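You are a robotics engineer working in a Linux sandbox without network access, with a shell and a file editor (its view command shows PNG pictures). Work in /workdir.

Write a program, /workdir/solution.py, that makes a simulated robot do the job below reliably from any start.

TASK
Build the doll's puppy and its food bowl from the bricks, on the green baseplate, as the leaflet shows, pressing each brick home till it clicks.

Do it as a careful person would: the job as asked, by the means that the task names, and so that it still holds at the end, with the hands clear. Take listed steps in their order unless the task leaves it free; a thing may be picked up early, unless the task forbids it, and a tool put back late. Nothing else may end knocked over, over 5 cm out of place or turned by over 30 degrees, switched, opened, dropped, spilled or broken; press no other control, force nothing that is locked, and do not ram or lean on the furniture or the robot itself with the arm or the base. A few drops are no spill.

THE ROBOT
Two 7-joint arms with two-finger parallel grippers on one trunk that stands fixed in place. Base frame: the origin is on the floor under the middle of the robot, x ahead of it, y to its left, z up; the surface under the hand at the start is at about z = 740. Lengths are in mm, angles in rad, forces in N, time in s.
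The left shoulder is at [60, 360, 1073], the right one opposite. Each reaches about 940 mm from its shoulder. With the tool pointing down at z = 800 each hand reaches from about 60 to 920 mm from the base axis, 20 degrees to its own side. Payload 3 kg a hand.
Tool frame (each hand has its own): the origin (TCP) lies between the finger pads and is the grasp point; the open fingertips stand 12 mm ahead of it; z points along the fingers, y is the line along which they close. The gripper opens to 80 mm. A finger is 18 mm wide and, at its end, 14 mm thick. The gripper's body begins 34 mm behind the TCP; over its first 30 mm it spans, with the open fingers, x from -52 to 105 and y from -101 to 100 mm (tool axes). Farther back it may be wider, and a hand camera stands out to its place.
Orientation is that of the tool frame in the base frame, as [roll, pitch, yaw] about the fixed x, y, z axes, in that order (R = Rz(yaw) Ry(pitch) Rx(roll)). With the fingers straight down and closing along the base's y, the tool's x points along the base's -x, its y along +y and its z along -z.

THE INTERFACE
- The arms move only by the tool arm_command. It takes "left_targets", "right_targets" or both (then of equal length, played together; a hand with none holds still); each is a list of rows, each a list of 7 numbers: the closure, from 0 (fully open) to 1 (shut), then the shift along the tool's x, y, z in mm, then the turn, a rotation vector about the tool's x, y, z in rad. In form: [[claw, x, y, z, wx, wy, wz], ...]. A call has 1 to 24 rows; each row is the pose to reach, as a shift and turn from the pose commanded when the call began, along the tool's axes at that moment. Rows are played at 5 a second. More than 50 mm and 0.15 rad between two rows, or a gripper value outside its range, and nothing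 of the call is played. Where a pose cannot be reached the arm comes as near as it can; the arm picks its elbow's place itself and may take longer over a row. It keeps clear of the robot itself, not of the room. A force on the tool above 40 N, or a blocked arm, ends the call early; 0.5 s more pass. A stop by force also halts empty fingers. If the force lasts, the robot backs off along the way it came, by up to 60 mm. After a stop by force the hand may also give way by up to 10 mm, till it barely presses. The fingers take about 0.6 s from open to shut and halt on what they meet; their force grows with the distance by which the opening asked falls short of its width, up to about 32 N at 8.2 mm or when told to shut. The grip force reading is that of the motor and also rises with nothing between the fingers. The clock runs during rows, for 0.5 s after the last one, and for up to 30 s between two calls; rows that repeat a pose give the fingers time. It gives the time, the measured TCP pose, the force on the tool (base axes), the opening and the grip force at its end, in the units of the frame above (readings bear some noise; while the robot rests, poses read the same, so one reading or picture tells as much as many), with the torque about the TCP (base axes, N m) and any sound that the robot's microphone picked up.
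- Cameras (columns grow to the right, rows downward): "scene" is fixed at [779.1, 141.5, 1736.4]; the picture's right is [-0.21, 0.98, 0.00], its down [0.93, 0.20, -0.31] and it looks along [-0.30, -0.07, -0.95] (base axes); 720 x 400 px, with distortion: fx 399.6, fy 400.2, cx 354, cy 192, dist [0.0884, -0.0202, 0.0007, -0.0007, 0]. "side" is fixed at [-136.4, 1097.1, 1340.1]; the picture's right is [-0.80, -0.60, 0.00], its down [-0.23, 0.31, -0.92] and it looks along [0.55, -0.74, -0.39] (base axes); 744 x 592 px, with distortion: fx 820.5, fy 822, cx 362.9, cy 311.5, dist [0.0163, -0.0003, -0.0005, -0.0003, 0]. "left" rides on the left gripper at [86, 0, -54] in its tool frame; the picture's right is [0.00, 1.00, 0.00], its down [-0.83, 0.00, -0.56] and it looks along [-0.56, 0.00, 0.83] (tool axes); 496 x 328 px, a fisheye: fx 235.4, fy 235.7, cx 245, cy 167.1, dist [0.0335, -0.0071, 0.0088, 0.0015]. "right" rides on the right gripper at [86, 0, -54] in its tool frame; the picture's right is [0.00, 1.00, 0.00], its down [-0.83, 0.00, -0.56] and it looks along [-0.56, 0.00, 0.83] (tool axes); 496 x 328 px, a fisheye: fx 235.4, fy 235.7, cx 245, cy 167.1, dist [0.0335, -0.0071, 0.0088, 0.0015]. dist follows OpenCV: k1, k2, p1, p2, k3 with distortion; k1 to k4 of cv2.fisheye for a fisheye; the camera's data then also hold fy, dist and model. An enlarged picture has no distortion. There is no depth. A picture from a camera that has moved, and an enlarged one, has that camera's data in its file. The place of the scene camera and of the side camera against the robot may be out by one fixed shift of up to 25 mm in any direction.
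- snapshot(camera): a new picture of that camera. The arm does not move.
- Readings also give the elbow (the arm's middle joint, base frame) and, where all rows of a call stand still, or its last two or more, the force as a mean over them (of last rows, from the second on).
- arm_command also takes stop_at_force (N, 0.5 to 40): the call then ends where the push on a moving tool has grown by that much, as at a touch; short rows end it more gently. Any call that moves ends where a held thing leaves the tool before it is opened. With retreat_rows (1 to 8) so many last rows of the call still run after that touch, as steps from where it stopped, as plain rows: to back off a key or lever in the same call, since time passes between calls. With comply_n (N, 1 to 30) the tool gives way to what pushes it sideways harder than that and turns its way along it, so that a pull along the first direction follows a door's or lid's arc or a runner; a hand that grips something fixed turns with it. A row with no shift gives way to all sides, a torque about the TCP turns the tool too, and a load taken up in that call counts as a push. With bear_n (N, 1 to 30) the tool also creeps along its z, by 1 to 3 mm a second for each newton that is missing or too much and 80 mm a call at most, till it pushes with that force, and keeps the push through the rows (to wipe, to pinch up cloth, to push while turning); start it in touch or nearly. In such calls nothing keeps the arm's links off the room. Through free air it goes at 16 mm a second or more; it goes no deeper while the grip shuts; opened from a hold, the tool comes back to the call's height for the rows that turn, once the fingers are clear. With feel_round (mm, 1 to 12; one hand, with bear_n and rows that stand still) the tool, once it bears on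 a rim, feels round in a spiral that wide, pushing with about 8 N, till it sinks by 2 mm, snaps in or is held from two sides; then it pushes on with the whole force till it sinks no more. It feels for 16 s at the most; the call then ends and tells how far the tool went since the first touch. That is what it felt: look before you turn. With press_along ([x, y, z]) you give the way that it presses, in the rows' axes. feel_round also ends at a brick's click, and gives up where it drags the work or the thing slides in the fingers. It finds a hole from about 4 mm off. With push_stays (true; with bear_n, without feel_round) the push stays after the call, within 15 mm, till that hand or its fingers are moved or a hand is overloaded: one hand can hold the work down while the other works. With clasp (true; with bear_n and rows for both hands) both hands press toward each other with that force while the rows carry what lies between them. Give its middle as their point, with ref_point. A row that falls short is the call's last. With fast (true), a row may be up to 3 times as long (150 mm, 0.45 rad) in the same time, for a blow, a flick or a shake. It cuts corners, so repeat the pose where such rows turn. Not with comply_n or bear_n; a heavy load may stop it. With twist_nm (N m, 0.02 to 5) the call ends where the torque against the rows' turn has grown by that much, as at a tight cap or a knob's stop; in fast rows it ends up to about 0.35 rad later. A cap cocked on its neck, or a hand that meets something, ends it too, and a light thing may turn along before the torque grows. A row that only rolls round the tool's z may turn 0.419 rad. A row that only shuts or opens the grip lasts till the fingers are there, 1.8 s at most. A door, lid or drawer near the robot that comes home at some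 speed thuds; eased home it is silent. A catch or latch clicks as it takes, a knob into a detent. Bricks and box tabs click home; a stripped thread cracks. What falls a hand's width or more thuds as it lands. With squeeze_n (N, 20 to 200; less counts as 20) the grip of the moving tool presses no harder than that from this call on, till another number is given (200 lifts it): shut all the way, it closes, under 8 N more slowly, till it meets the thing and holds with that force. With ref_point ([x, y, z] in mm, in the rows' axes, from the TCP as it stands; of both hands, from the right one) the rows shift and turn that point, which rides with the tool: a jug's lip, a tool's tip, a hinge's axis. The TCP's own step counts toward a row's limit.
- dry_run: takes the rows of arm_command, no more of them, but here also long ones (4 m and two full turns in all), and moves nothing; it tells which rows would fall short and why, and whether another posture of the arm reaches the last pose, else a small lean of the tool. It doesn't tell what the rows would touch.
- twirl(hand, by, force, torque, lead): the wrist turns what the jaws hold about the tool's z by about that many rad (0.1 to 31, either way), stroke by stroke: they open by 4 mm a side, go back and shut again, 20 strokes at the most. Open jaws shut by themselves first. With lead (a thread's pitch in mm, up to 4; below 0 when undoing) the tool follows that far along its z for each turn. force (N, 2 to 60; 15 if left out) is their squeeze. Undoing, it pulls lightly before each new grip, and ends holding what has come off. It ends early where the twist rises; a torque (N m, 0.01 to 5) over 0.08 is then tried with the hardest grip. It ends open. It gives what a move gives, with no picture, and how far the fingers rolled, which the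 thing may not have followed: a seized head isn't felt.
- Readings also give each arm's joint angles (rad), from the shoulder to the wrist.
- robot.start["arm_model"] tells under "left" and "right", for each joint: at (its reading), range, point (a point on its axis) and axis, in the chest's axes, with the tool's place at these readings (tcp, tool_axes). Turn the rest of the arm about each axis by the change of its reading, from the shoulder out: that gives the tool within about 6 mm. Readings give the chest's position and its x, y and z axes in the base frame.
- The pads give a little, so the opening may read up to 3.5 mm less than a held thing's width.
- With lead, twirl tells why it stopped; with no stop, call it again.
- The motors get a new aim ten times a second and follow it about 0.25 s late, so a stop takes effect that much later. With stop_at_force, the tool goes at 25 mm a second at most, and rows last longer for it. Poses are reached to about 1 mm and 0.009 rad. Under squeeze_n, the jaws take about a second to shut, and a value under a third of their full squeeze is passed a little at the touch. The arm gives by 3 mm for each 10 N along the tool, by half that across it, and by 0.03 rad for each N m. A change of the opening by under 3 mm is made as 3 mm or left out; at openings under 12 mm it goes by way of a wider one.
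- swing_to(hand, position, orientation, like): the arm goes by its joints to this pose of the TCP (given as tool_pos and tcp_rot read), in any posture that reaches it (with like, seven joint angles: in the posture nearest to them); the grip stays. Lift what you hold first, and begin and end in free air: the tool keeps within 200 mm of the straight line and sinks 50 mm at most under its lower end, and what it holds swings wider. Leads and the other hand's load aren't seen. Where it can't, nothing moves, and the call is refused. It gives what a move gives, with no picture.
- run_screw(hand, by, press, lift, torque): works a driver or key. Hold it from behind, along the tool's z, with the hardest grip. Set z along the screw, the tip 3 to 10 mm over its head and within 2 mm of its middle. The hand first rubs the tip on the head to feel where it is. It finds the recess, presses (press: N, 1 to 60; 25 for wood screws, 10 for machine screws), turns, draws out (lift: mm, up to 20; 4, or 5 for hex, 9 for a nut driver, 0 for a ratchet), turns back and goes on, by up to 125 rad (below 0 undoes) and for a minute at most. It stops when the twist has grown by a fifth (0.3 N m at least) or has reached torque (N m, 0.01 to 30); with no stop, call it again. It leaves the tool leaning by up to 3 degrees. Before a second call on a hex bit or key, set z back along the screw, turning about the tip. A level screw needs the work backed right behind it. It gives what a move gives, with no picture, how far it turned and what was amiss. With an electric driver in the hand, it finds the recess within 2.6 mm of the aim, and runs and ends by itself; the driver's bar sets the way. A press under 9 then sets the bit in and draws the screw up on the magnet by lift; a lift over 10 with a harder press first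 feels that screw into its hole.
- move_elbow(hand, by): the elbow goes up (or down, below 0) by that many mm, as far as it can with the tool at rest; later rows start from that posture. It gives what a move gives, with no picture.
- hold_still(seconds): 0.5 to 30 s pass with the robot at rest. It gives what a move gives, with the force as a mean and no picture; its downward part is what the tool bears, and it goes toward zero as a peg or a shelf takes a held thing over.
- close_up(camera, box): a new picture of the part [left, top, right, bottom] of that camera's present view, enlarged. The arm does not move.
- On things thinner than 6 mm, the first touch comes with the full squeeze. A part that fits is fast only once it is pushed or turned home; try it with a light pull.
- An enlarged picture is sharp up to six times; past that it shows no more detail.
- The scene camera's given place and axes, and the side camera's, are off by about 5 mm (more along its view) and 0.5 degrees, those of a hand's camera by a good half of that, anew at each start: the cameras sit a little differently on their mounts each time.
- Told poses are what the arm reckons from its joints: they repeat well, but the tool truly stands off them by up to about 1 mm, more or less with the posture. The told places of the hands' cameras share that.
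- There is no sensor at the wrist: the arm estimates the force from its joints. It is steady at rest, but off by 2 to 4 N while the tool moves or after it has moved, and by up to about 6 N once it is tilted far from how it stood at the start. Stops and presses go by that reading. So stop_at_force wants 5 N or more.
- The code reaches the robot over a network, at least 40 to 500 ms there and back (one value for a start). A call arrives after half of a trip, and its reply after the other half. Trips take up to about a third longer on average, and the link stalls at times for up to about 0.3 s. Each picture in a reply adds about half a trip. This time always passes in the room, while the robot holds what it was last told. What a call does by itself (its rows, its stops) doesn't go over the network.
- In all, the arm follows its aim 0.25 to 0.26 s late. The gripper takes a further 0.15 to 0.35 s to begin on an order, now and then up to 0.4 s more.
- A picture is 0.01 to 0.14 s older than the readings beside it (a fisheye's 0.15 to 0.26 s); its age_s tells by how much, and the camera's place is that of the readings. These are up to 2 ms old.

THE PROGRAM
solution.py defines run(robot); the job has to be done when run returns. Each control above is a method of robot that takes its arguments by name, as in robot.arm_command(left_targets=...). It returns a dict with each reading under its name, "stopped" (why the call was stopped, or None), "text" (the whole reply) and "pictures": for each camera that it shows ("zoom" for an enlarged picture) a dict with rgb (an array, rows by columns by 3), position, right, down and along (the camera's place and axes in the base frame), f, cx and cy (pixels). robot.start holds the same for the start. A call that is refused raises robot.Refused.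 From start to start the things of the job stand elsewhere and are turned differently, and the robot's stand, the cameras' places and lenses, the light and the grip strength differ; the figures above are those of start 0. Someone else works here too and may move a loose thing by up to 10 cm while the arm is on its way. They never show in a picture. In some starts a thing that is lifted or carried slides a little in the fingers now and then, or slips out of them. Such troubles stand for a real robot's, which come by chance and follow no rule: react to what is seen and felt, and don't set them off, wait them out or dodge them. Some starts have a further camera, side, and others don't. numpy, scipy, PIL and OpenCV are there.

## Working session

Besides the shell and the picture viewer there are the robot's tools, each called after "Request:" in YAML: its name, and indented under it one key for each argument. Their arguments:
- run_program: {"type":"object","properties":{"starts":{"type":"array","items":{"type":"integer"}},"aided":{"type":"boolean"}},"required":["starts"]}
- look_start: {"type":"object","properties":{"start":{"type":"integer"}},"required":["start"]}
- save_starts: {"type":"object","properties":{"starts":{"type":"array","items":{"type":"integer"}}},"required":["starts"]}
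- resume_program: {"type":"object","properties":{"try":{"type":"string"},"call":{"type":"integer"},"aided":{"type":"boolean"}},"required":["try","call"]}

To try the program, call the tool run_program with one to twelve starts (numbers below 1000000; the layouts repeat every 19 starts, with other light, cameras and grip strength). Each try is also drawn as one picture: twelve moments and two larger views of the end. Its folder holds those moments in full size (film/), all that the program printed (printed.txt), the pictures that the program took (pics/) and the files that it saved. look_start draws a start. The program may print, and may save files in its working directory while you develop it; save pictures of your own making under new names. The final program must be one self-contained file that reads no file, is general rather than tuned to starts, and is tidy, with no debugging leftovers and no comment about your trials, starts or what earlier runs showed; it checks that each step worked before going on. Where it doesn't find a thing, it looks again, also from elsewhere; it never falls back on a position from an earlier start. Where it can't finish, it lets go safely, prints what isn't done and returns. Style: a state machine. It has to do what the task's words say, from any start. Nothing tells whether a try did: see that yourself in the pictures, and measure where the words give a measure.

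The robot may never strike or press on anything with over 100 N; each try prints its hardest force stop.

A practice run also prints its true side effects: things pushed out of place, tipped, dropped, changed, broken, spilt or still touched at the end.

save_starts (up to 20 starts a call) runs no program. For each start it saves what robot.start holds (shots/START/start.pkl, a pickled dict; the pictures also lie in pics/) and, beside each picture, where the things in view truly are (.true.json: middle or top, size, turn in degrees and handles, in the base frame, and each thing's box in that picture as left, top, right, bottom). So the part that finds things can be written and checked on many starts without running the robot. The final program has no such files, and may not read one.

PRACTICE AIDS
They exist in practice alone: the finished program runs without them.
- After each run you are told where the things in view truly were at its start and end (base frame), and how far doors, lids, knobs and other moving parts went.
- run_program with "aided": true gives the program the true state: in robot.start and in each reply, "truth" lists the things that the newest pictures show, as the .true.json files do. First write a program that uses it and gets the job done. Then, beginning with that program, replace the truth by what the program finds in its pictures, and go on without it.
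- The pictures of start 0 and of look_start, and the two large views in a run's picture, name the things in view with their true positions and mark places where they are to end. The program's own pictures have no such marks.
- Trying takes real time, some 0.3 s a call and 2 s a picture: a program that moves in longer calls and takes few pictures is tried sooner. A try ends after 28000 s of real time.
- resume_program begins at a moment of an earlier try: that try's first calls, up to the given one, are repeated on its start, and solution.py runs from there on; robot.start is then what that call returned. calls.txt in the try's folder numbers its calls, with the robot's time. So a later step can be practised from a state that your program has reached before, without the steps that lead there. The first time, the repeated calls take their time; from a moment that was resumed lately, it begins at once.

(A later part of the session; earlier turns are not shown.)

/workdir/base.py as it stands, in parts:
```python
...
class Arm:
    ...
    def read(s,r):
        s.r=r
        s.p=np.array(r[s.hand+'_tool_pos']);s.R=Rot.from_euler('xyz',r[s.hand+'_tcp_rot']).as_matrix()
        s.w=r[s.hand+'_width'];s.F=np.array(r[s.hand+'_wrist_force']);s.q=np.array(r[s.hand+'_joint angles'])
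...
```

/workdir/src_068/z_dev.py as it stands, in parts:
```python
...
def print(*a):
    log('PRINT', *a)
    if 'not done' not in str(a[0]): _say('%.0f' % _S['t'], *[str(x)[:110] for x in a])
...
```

Request:
run_program:
  starts: [109,110,111,112,113,114,115,116,117,118]

```text
start 109: the program ran to its end; ended at 810 s after 690 calls; force stops 0; side effects: none; picture: runs/068_start109/film.png
truly, at the start (base frame, mm): green base plate middle [546.0, 91.0, 745.0], turned -93.0 degrees; white two-by-two brick middle [474.0, -192.0, 752.0], turned -168.0 degrees; white two-by-two brick middle [451.0, 446.0, 752.0], turned -169.0 degrees; orange two-by-two brick middle [523.0, 492.0, 752.0], turned -134.0 degrees; orange two-by-two brick middle [537.0, -249.0, 752.0], turned -94.0 degrees; blue two-by-two brick middle [492.0, 298.0, 752.0], turned -126.0 degrees; yellow two-by-two building tile middle [449.0, -73.0, 743.0], turned -70.0 degrees; white two-by-six building plate middle [699.0, 335.0, 745.0], turned -163.0 degrees; orange two-by-four brick middle [388.0, -22.0, 752.0], turned -80.0 degrees; white two-by-two brick middle [429.0, -278.0, 752.0], turned -111.0 degrees; brown two-by-two building tile middle [654.0, 410.0, 743.0], turned 172.0 degrees; orange two-by-two sloped brick middle [599.0, 414.0, 752.0], turned 122.0 degrees; red two-by-two building plate middle [645.0, 139.0, 745.0], turned 38.0 degrees; white two-by-three brick middle [589.0, 309.0, 752.0], turned 164.0 degrees; orange two-by-four building plate middle [537.0, -98.0, 745.0], turned -4.0 degrees; black one-by-two building tile middle [443.0, 80.0, 743.0], turned 98.0 degrees
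truly, at the end (base frame, mm): green base plate middle [542.0, 94.0, 745.0], turned -92.0 degrees; white two-by-two brick middle [542.0, 110.0, 758.0], turned -92.0 degrees; white two-by-two brick middle [543.0, 110.0, 803.0], turned 178.0 degrees; orange two-by-two brick middle [543.0, 110.0, 854.0], turned -92.0 degrees; orange two-by-two brick middle [542.0, 110.0, 777.0], turned -2.0 degrees; blue two-by-two brick middle [576.0, 157.0, 758.0], turned -92.0 degrees; yellow two-by-two building tile middle [576.0, 157.0, 769.0], turned -2.0 degrees; white two-by-six building plate middle [542.0, 78.0, 790.0], turned 88.0 degrees; orange two-by-four brick middle [541.0, 62.0, 803.0], turned -92.0 degrees; white two-by-two brick middle [541.0, 46.0, 758.0], turned -92.0 degrees; brown two-by-two building tile middle [542.0, 78.0, 814.0], turned 88.0 degrees; orange two-by-two sloped brick middle [541.0, 46.0, 822.0], turned 88.0 degrees; red two-by-two building plate middle [543.0, 110.0, 816.0], turned 88.0 degrees; white two-by-three brick middle [543.0, 118.0, 829.0], turned 88.0 degrees; orange two-by-four building plate middle [543.0, 110.0, 841.0], turned -2.0 degrees; black one-by-two building tile middle [543.0, 134.0, 839.0], turned -2.0 degrees

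start 110: the program ran to its end; ended at 1075 s after 766 calls; force stops 0; side effects: none; picture: runs/068_start110/film.png
truly, at the start (base frame, mm): green base plate middle [650.0, 68.0, 745.0], turned 83.0 degrees; white two-by-two brick middle [514.0, -95.0, 752.0], turned -176.0 degrees; white two-by-two brick middle [631.0, 359.0, 752.0], turned 101.0 degrees; orange two-by-two brick middle [852.0, 261.0, 752.0], turned 155.0 degrees; orange two-by-two brick middle [762.0, -128.0, 752.0], turned 94.0 degrees; blue two-by-two brick middle [663.0, 202.0, 752.0], turned -153.0 degrees; yellow two-by-two building tile middle [591.0, -103.0, 743.0], turned 59.0 degrees; white two-by-six building plate middle [767.0, 327.0, 745.0], turned -169.0 degrees; orange two-by-four brick middle [766.0, 107.0, 752.0], turned -81.0 degrees; white two-by-two brick middle [518.0, 12.0, 752.0], turned 78.0 degrees; brown two-by-two building tile middle [646.0, 530.0, 743.0], turned -51.0 degrees; orange two-by-two sloped brick middle [547.0, 431.0, 752.0], turned -117.0 degrees; red two-by-two building plate middle [781.0, 234.0, 745.0], turned 144.0 degrees; white two-by-three brick middle [872.0, 372.0, 752.0], turned -178.0 degrees; orange two-by-four building plate middle [750.0, -20.0, 745.0], turned 110.0 degrees; black one-by-two building tile middle [607.0, 259.0, 743.0], turned 116.0 degrees
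truly, at the end (base frame, mm): green base plate middle [644.0, 72.0, 745.0], turned 83.0 degrees; white two-by-two brick middle [642.0, 57.0, 758.0], turned 83.0 degrees; white two-by-two brick middle [642.0, 57.0, 803.0], turned 83.0 degrees; orange two-by-two brick middle [642.0, 57.0, 854.0], turned 173.0 degrees; orange two-by-two brick middle [642.0, 57.0, 777.0], turned -7.0 degrees; blue two-by-two brick middle [605.0, 13.0, 758.0], turned 83.0 degrees; yellow two-by-two building tile middle [605.0, 13.0, 769.0], turned 173.0 degrees; white two-by-six building plate middle [646.0, 88.0, 790.0], turned 83.0 degrees; orange two-by-four brick middle [648.0, 104.0, 803.0], turned 83.0 degrees; white two-by-two brick middle [650.0, 120.0, 758.0], turned 173.0 degrees; brown two-by-two building tile middle [646.0, 88.0, 814.0], turned -97.0 degrees; orange two-by-two sloped brick middle [650.0, 120.0, 822.0], turned -97.0 degrees; red two-by-two building plate middle [642.0, 57.0, 816.0], turned 83.0 degrees; white two-by-three brick middle [641.0, 49.0, 829.0], turned 83.0 degrees; orange two-by-four building plate middle [642.0, 57.0, 867.0], turned 173.0 degrees; black one-by-two building tile middle [639.0, 33.0, 839.0], turned -7.0 degrees

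start 111: the program ran to its end; ended at 1052 s after 725 calls; force stops 0; side effects: none; picture: runs/068_start111/film.png
truly, at the start (base frame, mm): green base plate middle [680.0, 70.0, 745.0], turned 172.0 degrees; white two-by-two brick middle [645.0, -144.0, 752.0], turned -160.0 degrees; white two-by-two brick middle [456.0, 128.0, 752.0], turned -84.0 degrees; orange two-by-two brick middle [674.0, 166.0, 752.0], turned -160.0 degrees; orange two-by-two brick middle [441.0, -315.0, 752.0], turned -33.0 degrees; blue two-by-two brick middle [631.0, 416.0, 752.0], turned -55.0 degrees; yellow two-by-two building tile middle [590.0, -110.0, 743.0], turned 13.0 degrees; white two-by-six building plate middle [818.0, 266.0, 745.0], turned 89.0 degrees; orange two-by-four brick middle [492.0, 62.0, 752.0], turned -97.0 degrees; white two-by-two brick middle [712.0, -264.0, 752.0], turned -68.0 degrees; brown two-by-two building tile middle [449.0, 470.0, 743.0], turned 130.0 degrees; orange two-by-two sloped brick middle [742.0, -33.0, 752.0], turned -155.0 degrees; red two-by-two building plate middle [512.0, -292.0, 745.0], turned -124.0 degrees; white two-by-three brick middle [446.0, 301.0, 752.0], turned 62.0 degrees; orange two-by-four building plate middle [479.0, -230.0, 745.0], turned -164.0 degrees; black one-by-two building tile middle [607.0, 351.0, 743.0], turned -27.0 degrees
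truly, at the end (base frame, mm): green base plate middle [679.0, 71.0, 745.0], turned 173.0 degrees; white two-by-two brick middle [663.0, 73.0, 758.0], turned -7.0 degrees; white two-by-two brick middle [727.0, 66.0, 758.0], turned -7.0 degrees; orange two-by-two brick middle [727.0, 66.0, 777.0], turned -97.0 degrees; orange two-by-two brick middle [663.0, 74.0, 854.0], turned 83.0 degrees; blue two-by-two brick middle [619.0, 111.0, 758.0], turned -7.0 degrees; yellow two-by-two building tile middle [619.0, 111.0, 769.0], turned -7.0 degrees; white two-by-six building plate middle [695.0, 70.0, 790.0], turned 173.0 degrees; orange two-by-four brick middle [711.0, 68.0, 803.0], turned -7.0 degrees; white two-by-two brick middle [663.0, 73.0, 803.0], turned 83.0 degrees; brown two-by-two building tile middle [695.0, 70.0, 814.0], turned -97.0 degrees; orange two-by-two sloped brick middle [727.0, 66.0, 822.0], turned 173.0 degrees; red two-by-two building plate middle [663.0, 73.0, 816.0], turned -7.0 degrees; white two-by-three brick middle [655.0, 74.0, 829.0], turned 173.0 degrees; orange two-by-four building plate middle [663.0, 74.0, 867.0], turned -97.0 degrees; black one-by-two building tile middle [639.0, 76.0, 839.0], turned -97.0 degrees
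reach: the orange 2x2 brick is not where it was
approach: the right hand was stopped in row 18 (right hand): the held thing left the tool; the commanded pose is now the measured one

start 112: the program ran to its end; ended at 1106 s after 634 calls; force stops 0; side effects: none; picture: runs/068_start112/film.png
truly, at the start (base frame, mm): green base plate middle [528.0, -7.0, 745.0], turned 7.0 degrees; white two-by-two brick middle [391.0, -21.0, 752.0], turned 132.0 degrees; white two-by-two brick middle [477.0, 337.0, 752.0], turned -63.0 degrees; orange two-by-two brick middle [635.0, 329.0, 752.0], turned -108.0 degrees; orange two-by-two brick middle [412.0, -151.0, 752.0], turned 28.0 degrees; blue two-by-two brick middle [616.0, 251.0, 752.0], turned -134.0 degrees; yellow two-by-two building tile middle [676.0, -297.0, 743.0], turned -92.0 degrees; white two-by-six building plate middle [655.0, 153.0, 745.0], turned -50.0 degrees; orange two-by-four brick middle [564.0, -169.0, 752.0], turned -127.0 degrees; white two-by-two brick middle [671.0, 46.0, 752.0], turned -159.0 degrees; brown two-by-two building tile middle [522.0, 198.0, 743.0], turned 125.0 degrees; orange two-by-two sloped brick middle [459.0, 277.0, 752.0], turned -171.0 degrees; red two-by-two building plate middle [649.0, -172.0, 745.0], turned 34.0 degrees; white two-by-three brick middle [721.0, 434.0, 752.0], turned 11.0 degrees; orange two-by-four building plate middle [517.0, 94.0, 745.0], turned -173.0 degrees; black one-by-two building tile middle [529.0, 282.0, 743.0], turned -127.0 degrees
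truly, at the end (base frame, mm): green base plate middle [527.0, -5.0, 745.0], turned 7.0 degrees; white two-by-two brick middle [575.0, 1.0, 758.0], turned -173.0 degrees; white two-by-two brick middle [511.0, -7.0, 758.0], turned 7.0 degrees; orange two-by-two brick middle [511.0, -7.0, 854.0], turned -83.0 degrees; orange two-by-two brick middle [575.0, 1.0, 777.0], turned 97.0 degrees; blue two-by-two brick middle [460.0, 19.0, 758.0], turned -83.0 degrees; yellow two-by-two building tile middle [460.0, 19.0, 769.0], turned 7.0 degrees; white two-by-six building plate middle [543.0, -3.0, 790.0], turned 7.0 degrees; orange two-by-four brick middle [559.0, -1.0, 803.0], turned 7.0 degrees; white two-by-two brick middle [511.0, -7.0, 803.0], turned 7.0 degrees; brown two-by-two building tile middle [543.0, -3.0, 814.0], turned -173.0 degrees; orange two-by-two sloped brick middle [575.0, 1.0, 822.0], turned -173.0 degrees; red two-by-two building plate middle [511.0, -6.0, 816.0], turned -173.0 degrees; white two-by-three brick middle [503.0, -8.0, 829.0], turned -173.0 degrees; orange two-by-four building plate middle [511.0, -7.0, 841.0], turned 97.0 degrees; black one-by-two building tile middle [488.0, -10.0, 840.0], turned -83.0 degrees

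start 113: the program ran to its end; ended at 1185 s after 720 calls; force stops 0; side effects: none; picture: runs/068_start113/film.png
truly, at the start (base frame, mm): green base plate middle [692.0, 90.0, 745.0], turned -97.0 degrees; white two-by-two brick middle [653.0, -282.0, 752.0], turned -2.0 degrees; white two-by-two brick middle [656.0, 219.0, 752.0], turned 70.0 degrees; orange two-by-two brick middle [599.0, 427.0, 752.0], turned 169.0 degrees; orange two-by-two brick middle [658.0, -57.0, 752.0], turned -6.0 degrees; blue two-by-two brick middle [784.0, 162.0, 752.0], turned -103.0 degrees; yellow two-by-two building tile middle [840.0, 65.0, 743.0], turned 75.0 degrees; white two-by-six building plate middle [667.0, 393.0, 745.0], turned -75.0 degrees; orange two-by-four brick middle [563.0, -40.0, 752.0], turned -60.0 degrees; white two-by-two brick middle [570.0, -163.0, 752.0], turned -122.0 degrees; brown two-by-two building tile middle [938.0, 336.0, 743.0], turned -169.0 degrees; orange two-by-two sloped brick middle [794.0, 221.0, 752.0], turned 134.0 degrees; red two-by-two building plate middle [778.0, -242.0, 745.0], turned 39.0 degrees; white two-by-three brick middle [559.0, 102.0, 752.0], turned 75.0 degrees; orange two-by-four building plate middle [812.0, -162.0, 745.0], turned -35.0 degrees; black one-by-two building tile middle [549.0, 400.0, 743.0], turned 39.0 degrees
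truly, at the end (base frame, mm): green base plate middle [688.0, 92.0, 745.0], turned -97.0 degrees; white two-by-two brick middle [686.0, 76.0, 803.0], turned -7.0 degrees; white two-by-two brick middle [694.0, 140.0, 758.0], turned -97.0 degrees; orange two-by-two brick middle [694.0, 140.0, 777.0], turned -7.0 degrees; orange two-by-two brick middle [686.0, 76.0, 777.0], turned 83.0 degrees; blue two-by-two brick middle [648.0, 33.0, 758.0], turned 83.0 degrees; yellow two-by-two building tile middle [648.0, 33.0, 769.0], turned -97.0 degrees; white two-by-six building plate middle [690.0, 108.0, 790.0], turned -97.0 degrees; orange two-by-four brick middle [692.0, 124.0, 803.0], turned -97.0 degrees; white two-by-two brick middle [686.0, 76.0, 758.0], turned -7.0 degrees; brown two-by-two building tile middle [690.0, 108.0, 814.0], turned -7.0 degrees; orange two-by-two sloped brick middle [694.0, 140.0, 822.0], turned -97.0 degrees; red two-by-two building plate middle [686.0, 76.0, 816.0], turned 83.0 degrees; white two-by-three brick middle [685.0, 68.0, 829.0], turned -97.0 degrees; orange two-by-four building plate middle [686.0, 76.0, 841.0], turned -7.0 degrees; black one-by-two building tile middle [683.0, 53.0, 839.0], turned -7.0 degrees
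reach: the white 2x2 brick is not where it was

start 114: the program ran to its end; ended at 1112 s after 818 calls; force stops 0; side effects: none; picture: runs/068_start114/film.png
truly, at the start (base frame, mm): green base plate middle [515.0, -1.0, 745.0], turned -92.0 degrees; white two-by-two brick middle [478.0, -201.0, 752.0], turned -103.0 degrees; white two-by-two brick middle [554.0, 225.0, 752.0], turned -82.0 degrees; orange two-by-two brick middle [575.0, 158.0, 752.0], turned 146.0 degrees; orange two-by-two brick middle [628.0, -25.0, 752.0], turned 45.0 degrees; blue two-by-two brick middle [697.0, 10.0, 752.0], turned 172.0 degrees; yellow two-by-two building tile middle [678.0, -105.0, 743.0], turned 102.0 degrees; white two-by-six building plate middle [660.0, 362.0, 745.0], turned -41.0 degrees; orange two-by-four brick middle [568.0, -157.0, 752.0], turned 1.0 degrees; white two-by-two brick middle [426.0, -96.0, 752.0], turned -166.0 degrees; brown two-by-two building tile middle [531.0, 363.0, 743.0], turned 177.0 degrees; orange two-by-two sloped brick middle [515.0, 283.0, 752.0], turned -138.0 degrees; red two-by-two building plate middle [400.0, 18.0, 745.0], turned -73.0 degrees; white two-by-three brick middle [708.0, 95.0, 752.0], turned -91.0 degrees; orange two-by-four building plate middle [453.0, 204.0, 745.0], turned -159.0 degrees; black one-by-two building tile middle [712.0, 473.0, 743.0], turned 57.0 degrees
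truly, at the end (base frame, mm): green base plate middle [511.0, 2.0, 745.0], turned -91.0 degrees; white two-by-two brick middle [510.0, -14.0, 758.0], turned -1.0 degrees; white two-by-two brick middle [510.0, -14.0, 803.0], turned -91.0 degrees; orange two-by-two brick middle [511.0, 50.0, 777.0], turned -1.0 degrees; orange two-by-two brick middle [510.0, -14.0, 854.0], turned -91.0 degrees; blue two-by-two brick middle [477.0, -61.0, 758.0], turned -1.0 degrees; yellow two-by-two building tile middle [477.0, -61.0, 769.0], turned -91.0 degrees; white two-by-six building plate middle [511.0, 18.0, 790.0], turned -91.0 degrees; orange two-by-four brick middle [511.0, 34.0, 803.0], turned 89.0 degrees; white two-by-two brick middle [511.0, 50.0, 758.0], turned -1.0 degrees; brown two-by-two building tile middle [511.0, 18.0, 814.0], turned 89.0 degrees; orange two-by-two sloped brick middle [511.0, 50.0, 822.0], turned -91.0 degrees; red two-by-two building plate middle [510.0, -14.0, 816.0], turned 179.0 degrees; white two-by-three brick middle [510.0, -22.0, 828.0], turned 89.0 degrees; orange two-by-four building plate middle [510.0, -14.0, 841.0], turned 179.0 degrees; black one-by-two building tile middle [510.0, -38.0, 839.0], turned -1.0 degrees
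align: the black 1x2 tile does not go in
approach: the right hand was stopped in row 8 (right hand): the held thing left the tool; the commanded pose is now the measured one
approach: the left hand was stopped in row 19 (left hand): the held thing left the tool; the commanded pose is now the measured one

start 115: the program ran to its end; ended at 895 s after 728 calls; force stops 0; side effects: none; picture: runs/068_start115/film.png
truly, at the start (base frame, mm): green base plate middle [701.0, -99.0, 745.0], turned -91.0 degrees; white two-by-two brick middle [799.0, -195.0, 752.0], turned 95.0 degrees; white two-by-two brick middle [713.0, 384.0, 752.0], turned -94.0 degrees; orange two-by-two brick middle [590.0, 120.0, 752.0], turned -29.0 degrees; orange two-by-two brick middle [578.0, -89.0, 752.0], turned -51.0 degrees; blue two-by-two brick middle [615.0, 186.0, 752.0], turned 84.0 degrees; yellow two-by-two building tile middle [669.0, -218.0, 743.0], turned 57.0 degrees; white two-by-six building plate middle [789.0, 23.0, 745.0], turned 87.0 degrees; orange two-by-four brick middle [555.0, -387.0, 752.0], turned -165.0 degrees; white two-by-two brick middle [586.0, -229.0, 752.0], turned 7.0 degrees; brown two-by-two building tile middle [781.0, 309.0, 743.0], turned -21.0 degrees; orange two-by-two sloped brick middle [724.0, 151.0, 752.0], turned 95.0 degrees; red two-by-two building plate middle [503.0, 144.0, 745.0], turned 179.0 degrees; white two-by-three brick middle [712.0, 57.0, 752.0], turned -175.0 degrees; orange two-by-four building plate middle [505.0, -201.0, 745.0], turned 173.0 degrees; black one-by-two building tile middle [640.0, 53.0, 743.0], turned 41.0 degrees
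truly, at the end (base frame, mm): green base plate middle [689.0, -103.0, 745.0], turned -92.0 degrees; white two-by-two brick middle [688.0, -119.0, 758.0], turned -2.0 degrees; white two-by-two brick middle [688.0, -119.0, 803.0], turned 178.0 degrees; orange two-by-two brick middle [688.0, -119.0, 854.0], turned 88.0 degrees; orange two-by-two brick middle [688.0, -119.0, 777.0], turned 88.0 degrees; blue two-by-two brick middle [655.0, -166.0, 758.0], turned 178.0 degrees; yellow two-by-two building tile middle [655.0, -166.0, 769.0], turned 178.0 degrees; white two-by-six building plate middle [689.0, -87.0, 790.0], turned 88.0 degrees; orange two-by-four brick middle [690.0, -71.0, 803.0], turned 88.0 degrees; white two-by-two brick middle [690.0, -55.0, 758.0], turned -92.0 degrees; brown two-by-two building tile middle [689.0, -87.0, 814.0], turned -92.0 degrees; orange two-by-two sloped brick middle [690.0, -55.0, 822.0], turned -92.0 degrees; red two-by-two building plate middle [688.0, -119.0, 816.0], turned 178.0 degrees; white two-by-three brick middle [688.0, -127.0, 829.0], turned 88.0 degrees; orange two-by-four building plate middle [688.0, -119.0, 841.0], turned 179.0 degrees; black one-by-two building tile middle [688.0, -143.0, 839.0], turned 179.0 degrees

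start 116: the program ran to its end; ended at 876 s after 709 calls; force stops 0; side effects: none; picture: runs/068_start116/film.png
truly, at the start (base frame, mm): green base plate middle [711.0, 8.0, 745.0], turned -90.0 degrees; white two-by-two brick middle [771.0, -171.0, 752.0], turned 79.0 degrees; white two-by-two brick middle [856.0, 62.0, 752.0], turned 59.0 degrees; orange two-by-two brick middle [536.0, 121.0, 752.0], turned -6.0 degrees; orange two-by-two brick middle [645.0, -354.0, 752.0], turned 25.0 degrees; blue two-by-two brick middle [781.0, 398.0, 752.0], turned 140.0 degrees; yellow two-by-two building tile middle [667.0, -114.0, 743.0], turned 8.0 degrees; white two-by-six building plate middle [717.0, 308.0, 745.0], turned 63.0 degrees; orange two-by-four brick middle [587.0, -282.0, 752.0], turned 122.0 degrees; white two-by-two brick middle [861.0, -340.0, 752.0], turned 163.0 degrees; brown two-by-two building tile middle [590.0, 309.0, 743.0], turned 139.0 degrees; orange two-by-two sloped brick middle [802.0, 146.0, 752.0], turned 32.0 degrees; red two-by-two building plate middle [608.0, -53.0, 745.0], turned 5.0 degrees; white two-by-three brick middle [539.0, 38.0, 752.0], turned -88.0 degrees; orange two-by-four building plate middle [835.0, -36.0, 745.0], turned 29.0 degrees; black one-by-two building tile middle [617.0, 211.0, 743.0], turned -18.0 degrees
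truly, at the end (base frame, mm): green base plate middle [711.0, 3.0, 745.0], turned -90.0 degrees; white two-by-two brick middle [711.0, 51.0, 758.0], turned 180.0 degrees; white two-by-two brick middle [711.0, -13.0, 803.0], turned 0.0 degrees; orange two-by-two brick middle [711.0, 51.0, 777.0], turned 90.0 degrees; orange two-by-two brick middle [712.0, -13.0, 854.0], turned 180.0 degrees; blue two-by-two brick middle [679.0, -61.0, 758.0], turned 0.0 degrees; yellow two-by-two building tile middle [679.0, -61.0, 769.0], turned -90.0 degrees; white two-by-six building plate middle [711.0, 19.0, 790.0], turned 90.0 degrees; orange two-by-four brick middle [711.0, 35.0, 803.0], turned 90.0 degrees; white two-by-two brick middle [711.0, -13.0, 758.0], turned -90.0 degrees; brown two-by-two building tile middle [711.0, 19.0, 814.0], turned 90.0 degrees; orange two-by-two sloped brick middle [712.0, 51.0, 822.0], turned -90.0 degrees; red two-by-two building plate middle [711.0, -13.0, 816.0], turned 90.0 degrees; white two-by-three brick middle [711.0, -21.0, 829.0], turned -90.0 degrees; orange two-by-four building plate middle [712.0, -13.0, 841.0], turned 180.0 degrees; black one-by-two building tile middle [712.0, -37.0, 839.0], turned 0.0 degrees

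start 117: the program ran to its end; ended at 794 s after 695 calls; force stops 0; side effects: none; picture: runs/068_start117/film.png
truly, at the start (base frame, mm): green base plate middle [561.0, 52.0, 745.0], turned -89.0 degrees; white two-by-two brick middle [616.0, -234.0, 752.0], turned 124.0 degrees; white two-by-two brick middle [600.0, 182.0, 752.0], turned 162.0 degrees; orange two-by-two brick middle [522.0, 326.0, 752.0], turned -83.0 degrees; orange two-by-two brick middle [467.0, -295.0, 752.0], turned 120.0 degrees; blue two-by-two brick middle [411.0, 144.0, 752.0], turned 130.0 degrees; yellow two-by-two building tile middle [393.0, 79.0, 743.0], turned 33.0 degrees; white two-by-six building plate middle [590.0, 416.0, 745.0], turned 50.0 degrees; orange two-by-four brick middle [466.0, -165.0, 752.0], turned 170.0 degrees; white two-by-two brick middle [428.0, -25.0, 752.0], turned 88.0 degrees; brown two-by-two building tile middle [537.0, 209.0, 743.0], turned -69.0 degrees; orange two-by-two sloped brick middle [402.0, 260.0, 752.0], turned 163.0 degrees; red two-by-two building plate middle [456.0, -239.0, 745.0], turned -92.0 degrees; white two-by-three brick middle [364.0, 404.0, 752.0], turned -78.0 degrees; orange two-by-four building plate middle [654.0, -117.0, 745.0], turned -95.0 degrees; black one-by-two building tile middle [474.0, 254.0, 743.0], turned -171.0 degrees
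truly, at the end (base frame, mm): green base plate middle [558.0, 54.0, 745.0], turned -88.0 degrees; white two-by-two brick middle [558.0, 70.0, 758.0], turned -178.0 degrees; white two-by-two brick middle [558.0, 70.0, 803.0], turned -178.0 degrees; orange two-by-two brick middle [558.0, 70.0, 777.0], turned 2.0 degrees; orange two-by-two brick middle [558.0, 70.0, 854.0], turned -178.0 degrees; blue two-by-two brick middle [588.0, 119.0, 758.0], turned -178.0 degrees; yellow two-by-two building tile middle [588.0, 119.0, 769.0], turned 92.0 degrees; white two-by-six building plate middle [559.0, 38.0, 790.0], turned -88.0 degrees; orange two-by-four brick middle [559.0, 22.0, 803.0], turned -88.0 degrees; white two-by-two brick middle [559.0, 6.0, 758.0], turned -178.0 degrees; brown two-by-two building tile middle [559.0, 38.0, 814.0], turned -88.0 degrees; orange two-by-two sloped brick middle [560.0, 6.0, 822.0], turned 92.0 degrees; red two-by-two building plate middle [558.0, 70.0, 816.0], turned -88.0 degrees; white two-by-three brick middle [558.0, 78.0, 829.0], turned -88.0 degrees; orange two-by-four building plate middle [558.0, 70.0, 867.0], turned 2.0 degrees; black one-by-two building tile middle [557.0, 94.0, 839.0], turned -178.0 degrees

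start 118: the program ran to its end; ended at 1111 s after 699 calls; force stops 0; side effects: none; picture: runs/068_start118/film.png
truly, at the start (base frame, mm): green base plate middle [664.0, -47.0, 745.0], turned -92.0 degrees; white two-by-two brick middle [528.0, -53.0, 752.0], turned -128.0 degrees; white two-by-two brick middle [567.0, 64.0, 752.0], turned 70.0 degrees; orange two-by-two brick middle [511.0, 23.0, 752.0], turned 180.0 degrees; orange two-by-two brick middle [686.0, -239.0, 752.0], turned -129.0 degrees; blue two-by-two brick middle [520.0, 220.0, 752.0], turned 164.0 degrees; yellow two-by-two building tile middle [752.0, -297.0, 743.0], turned 8.0 degrees; white two-by-six building plate middle [766.0, 362.0, 745.0], turned -158.0 degrees; orange two-by-four brick middle [582.0, -232.0, 752.0], turned -143.0 degrees; white two-by-two brick middle [536.0, -125.0, 752.0], turned -171.0 degrees; brown two-by-two building tile middle [854.0, 290.0, 743.0], turned 153.0 degrees; orange two-by-two sloped brick middle [606.0, 210.0, 752.0], turned -150.0 degrees; red two-by-two building plate middle [615.0, -371.0, 745.0], turned 129.0 degrees; white two-by-three brick middle [642.0, 273.0, 752.0], turned -30.0 degrees; orange two-by-four building plate middle [773.0, -72.0, 745.0], turned 7.0 degrees; black one-by-two building tile middle [510.0, 100.0, 743.0], turned -120.0 degrees
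truly, at the end (base frame, mm): green base plate middle [666.0, -48.0, 745.0], turned -90.0 degrees; white two-by-two brick middle [666.0, -64.0, 758.0], turned 0.0 degrees; white two-by-two brick middle [666.0, -64.0, 803.0], turned 0.0 degrees; orange two-by-two brick middle [666.0, -64.0, 777.0], turned 90.0 degrees; orange two-by-two brick middle [666.0, -64.0, 854.0], turned 0.0 degrees; blue two-by-two brick middle [634.0, -112.0, 758.0], turned -90.0 degrees; yellow two-by-two building tile middle [634.0, -112.0, 769.0], turned 180.0 degrees; white two-by-six building plate middle [666.0, -32.0, 790.0], turned 90.0 degrees; orange two-by-four brick middle [666.0, -16.0, 803.0], turned -90.0 degrees; white two-by-two brick middle [666.0, 0.0, 758.0], turned 90.0 degrees; brown two-by-two building tile middle [666.0, -32.0, 814.0], turned 90.0 degrees; orange two-by-two sloped brick middle [666.0, 0.0, 822.0], turned -90.0 degrees; red two-by-two building plate middle [666.0, -64.0, 816.0], turned -180.0 degrees; white two-by-three brick middle [666.0, -72.0, 829.0], turned -90.0 degrees; orange two-by-four building plate middle [666.0, -64.0, 867.0], turned 0.0 degrees; black one-by-two building tile middle [666.0, -88.0, 839.0], turned 180.0 degrees
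```

View /workdir/v/m.png

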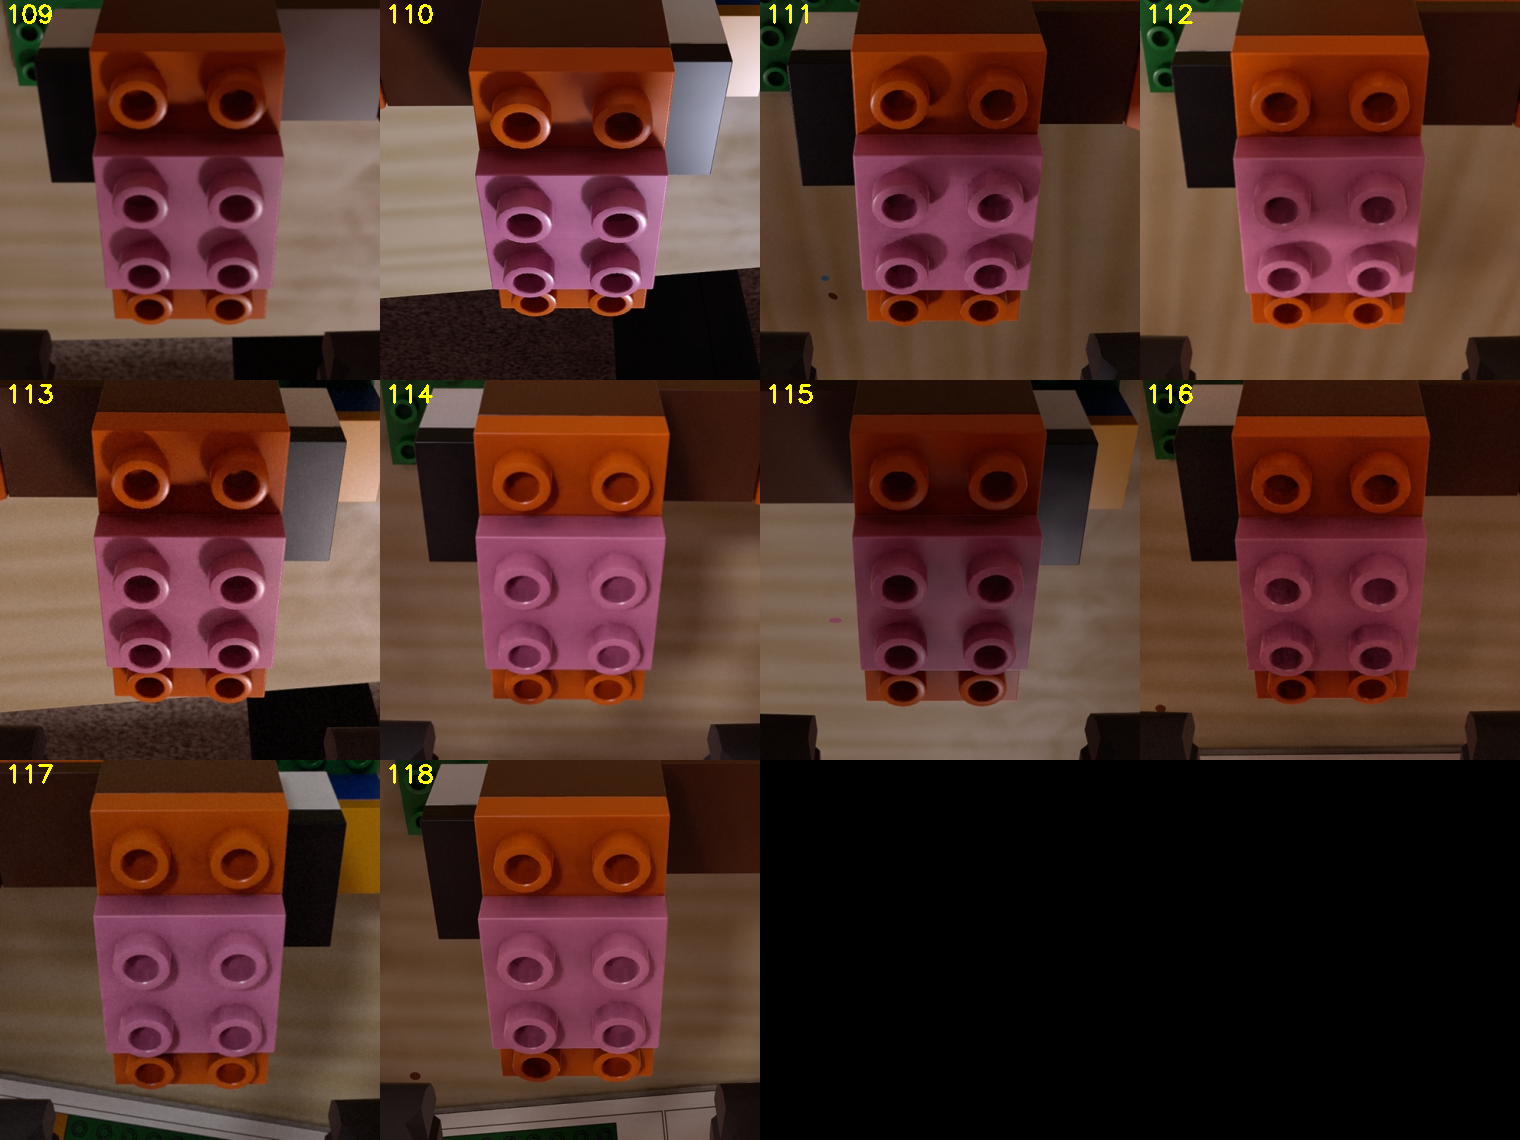

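View /workdir/v/m2.png

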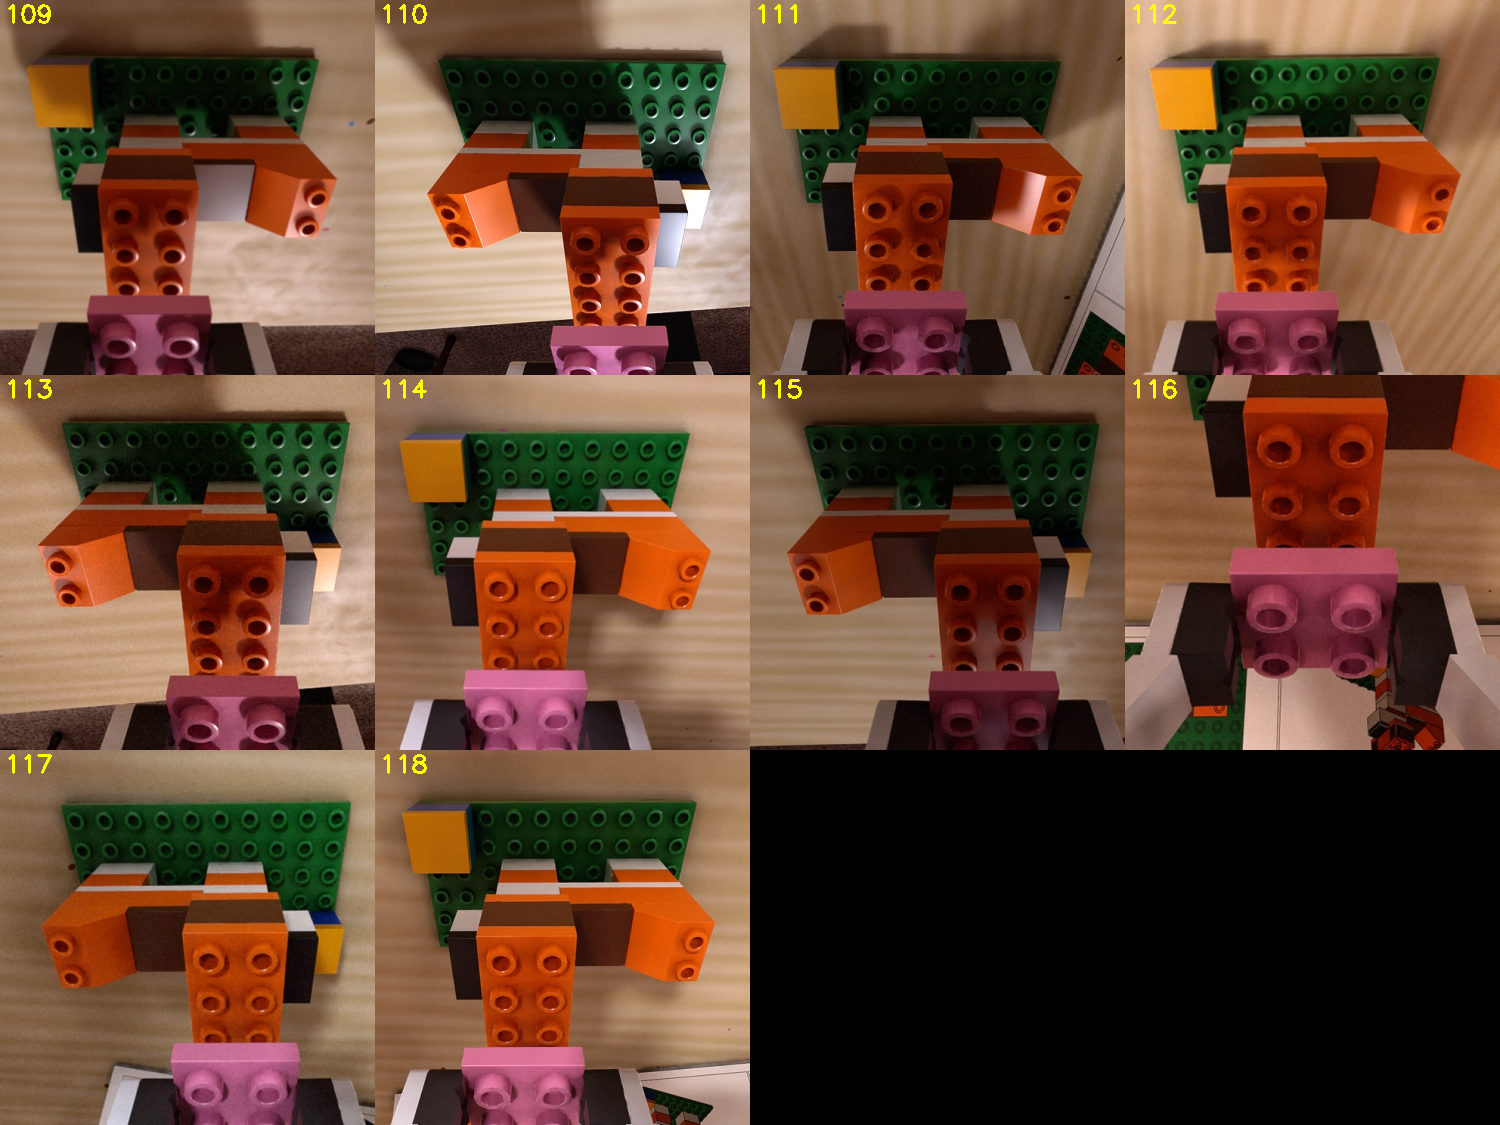

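View /workdir/runs/068_start114/film.png

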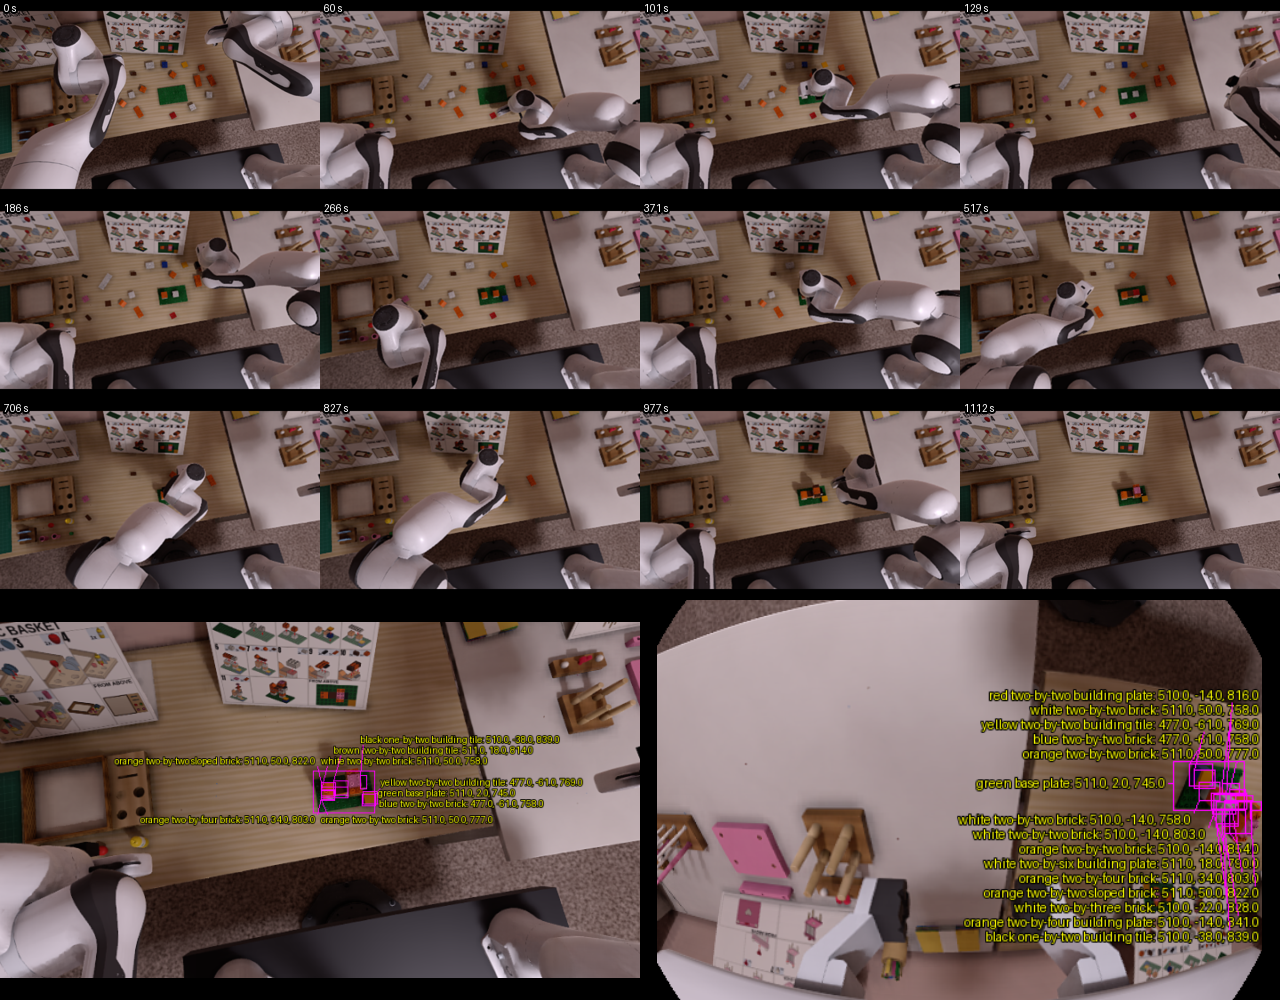

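```bash
cd /workdir && cmp solution.py final_068.py && echo same && python3 -c "import ast;ast.parse(open('solution.py').read());print('parses')" && wc -l solution.py && grep -nE "open\(|pickle|truth|imwrite|\.save\(" solution.py | head
```

```text
same
parses
2269 solution.py
```

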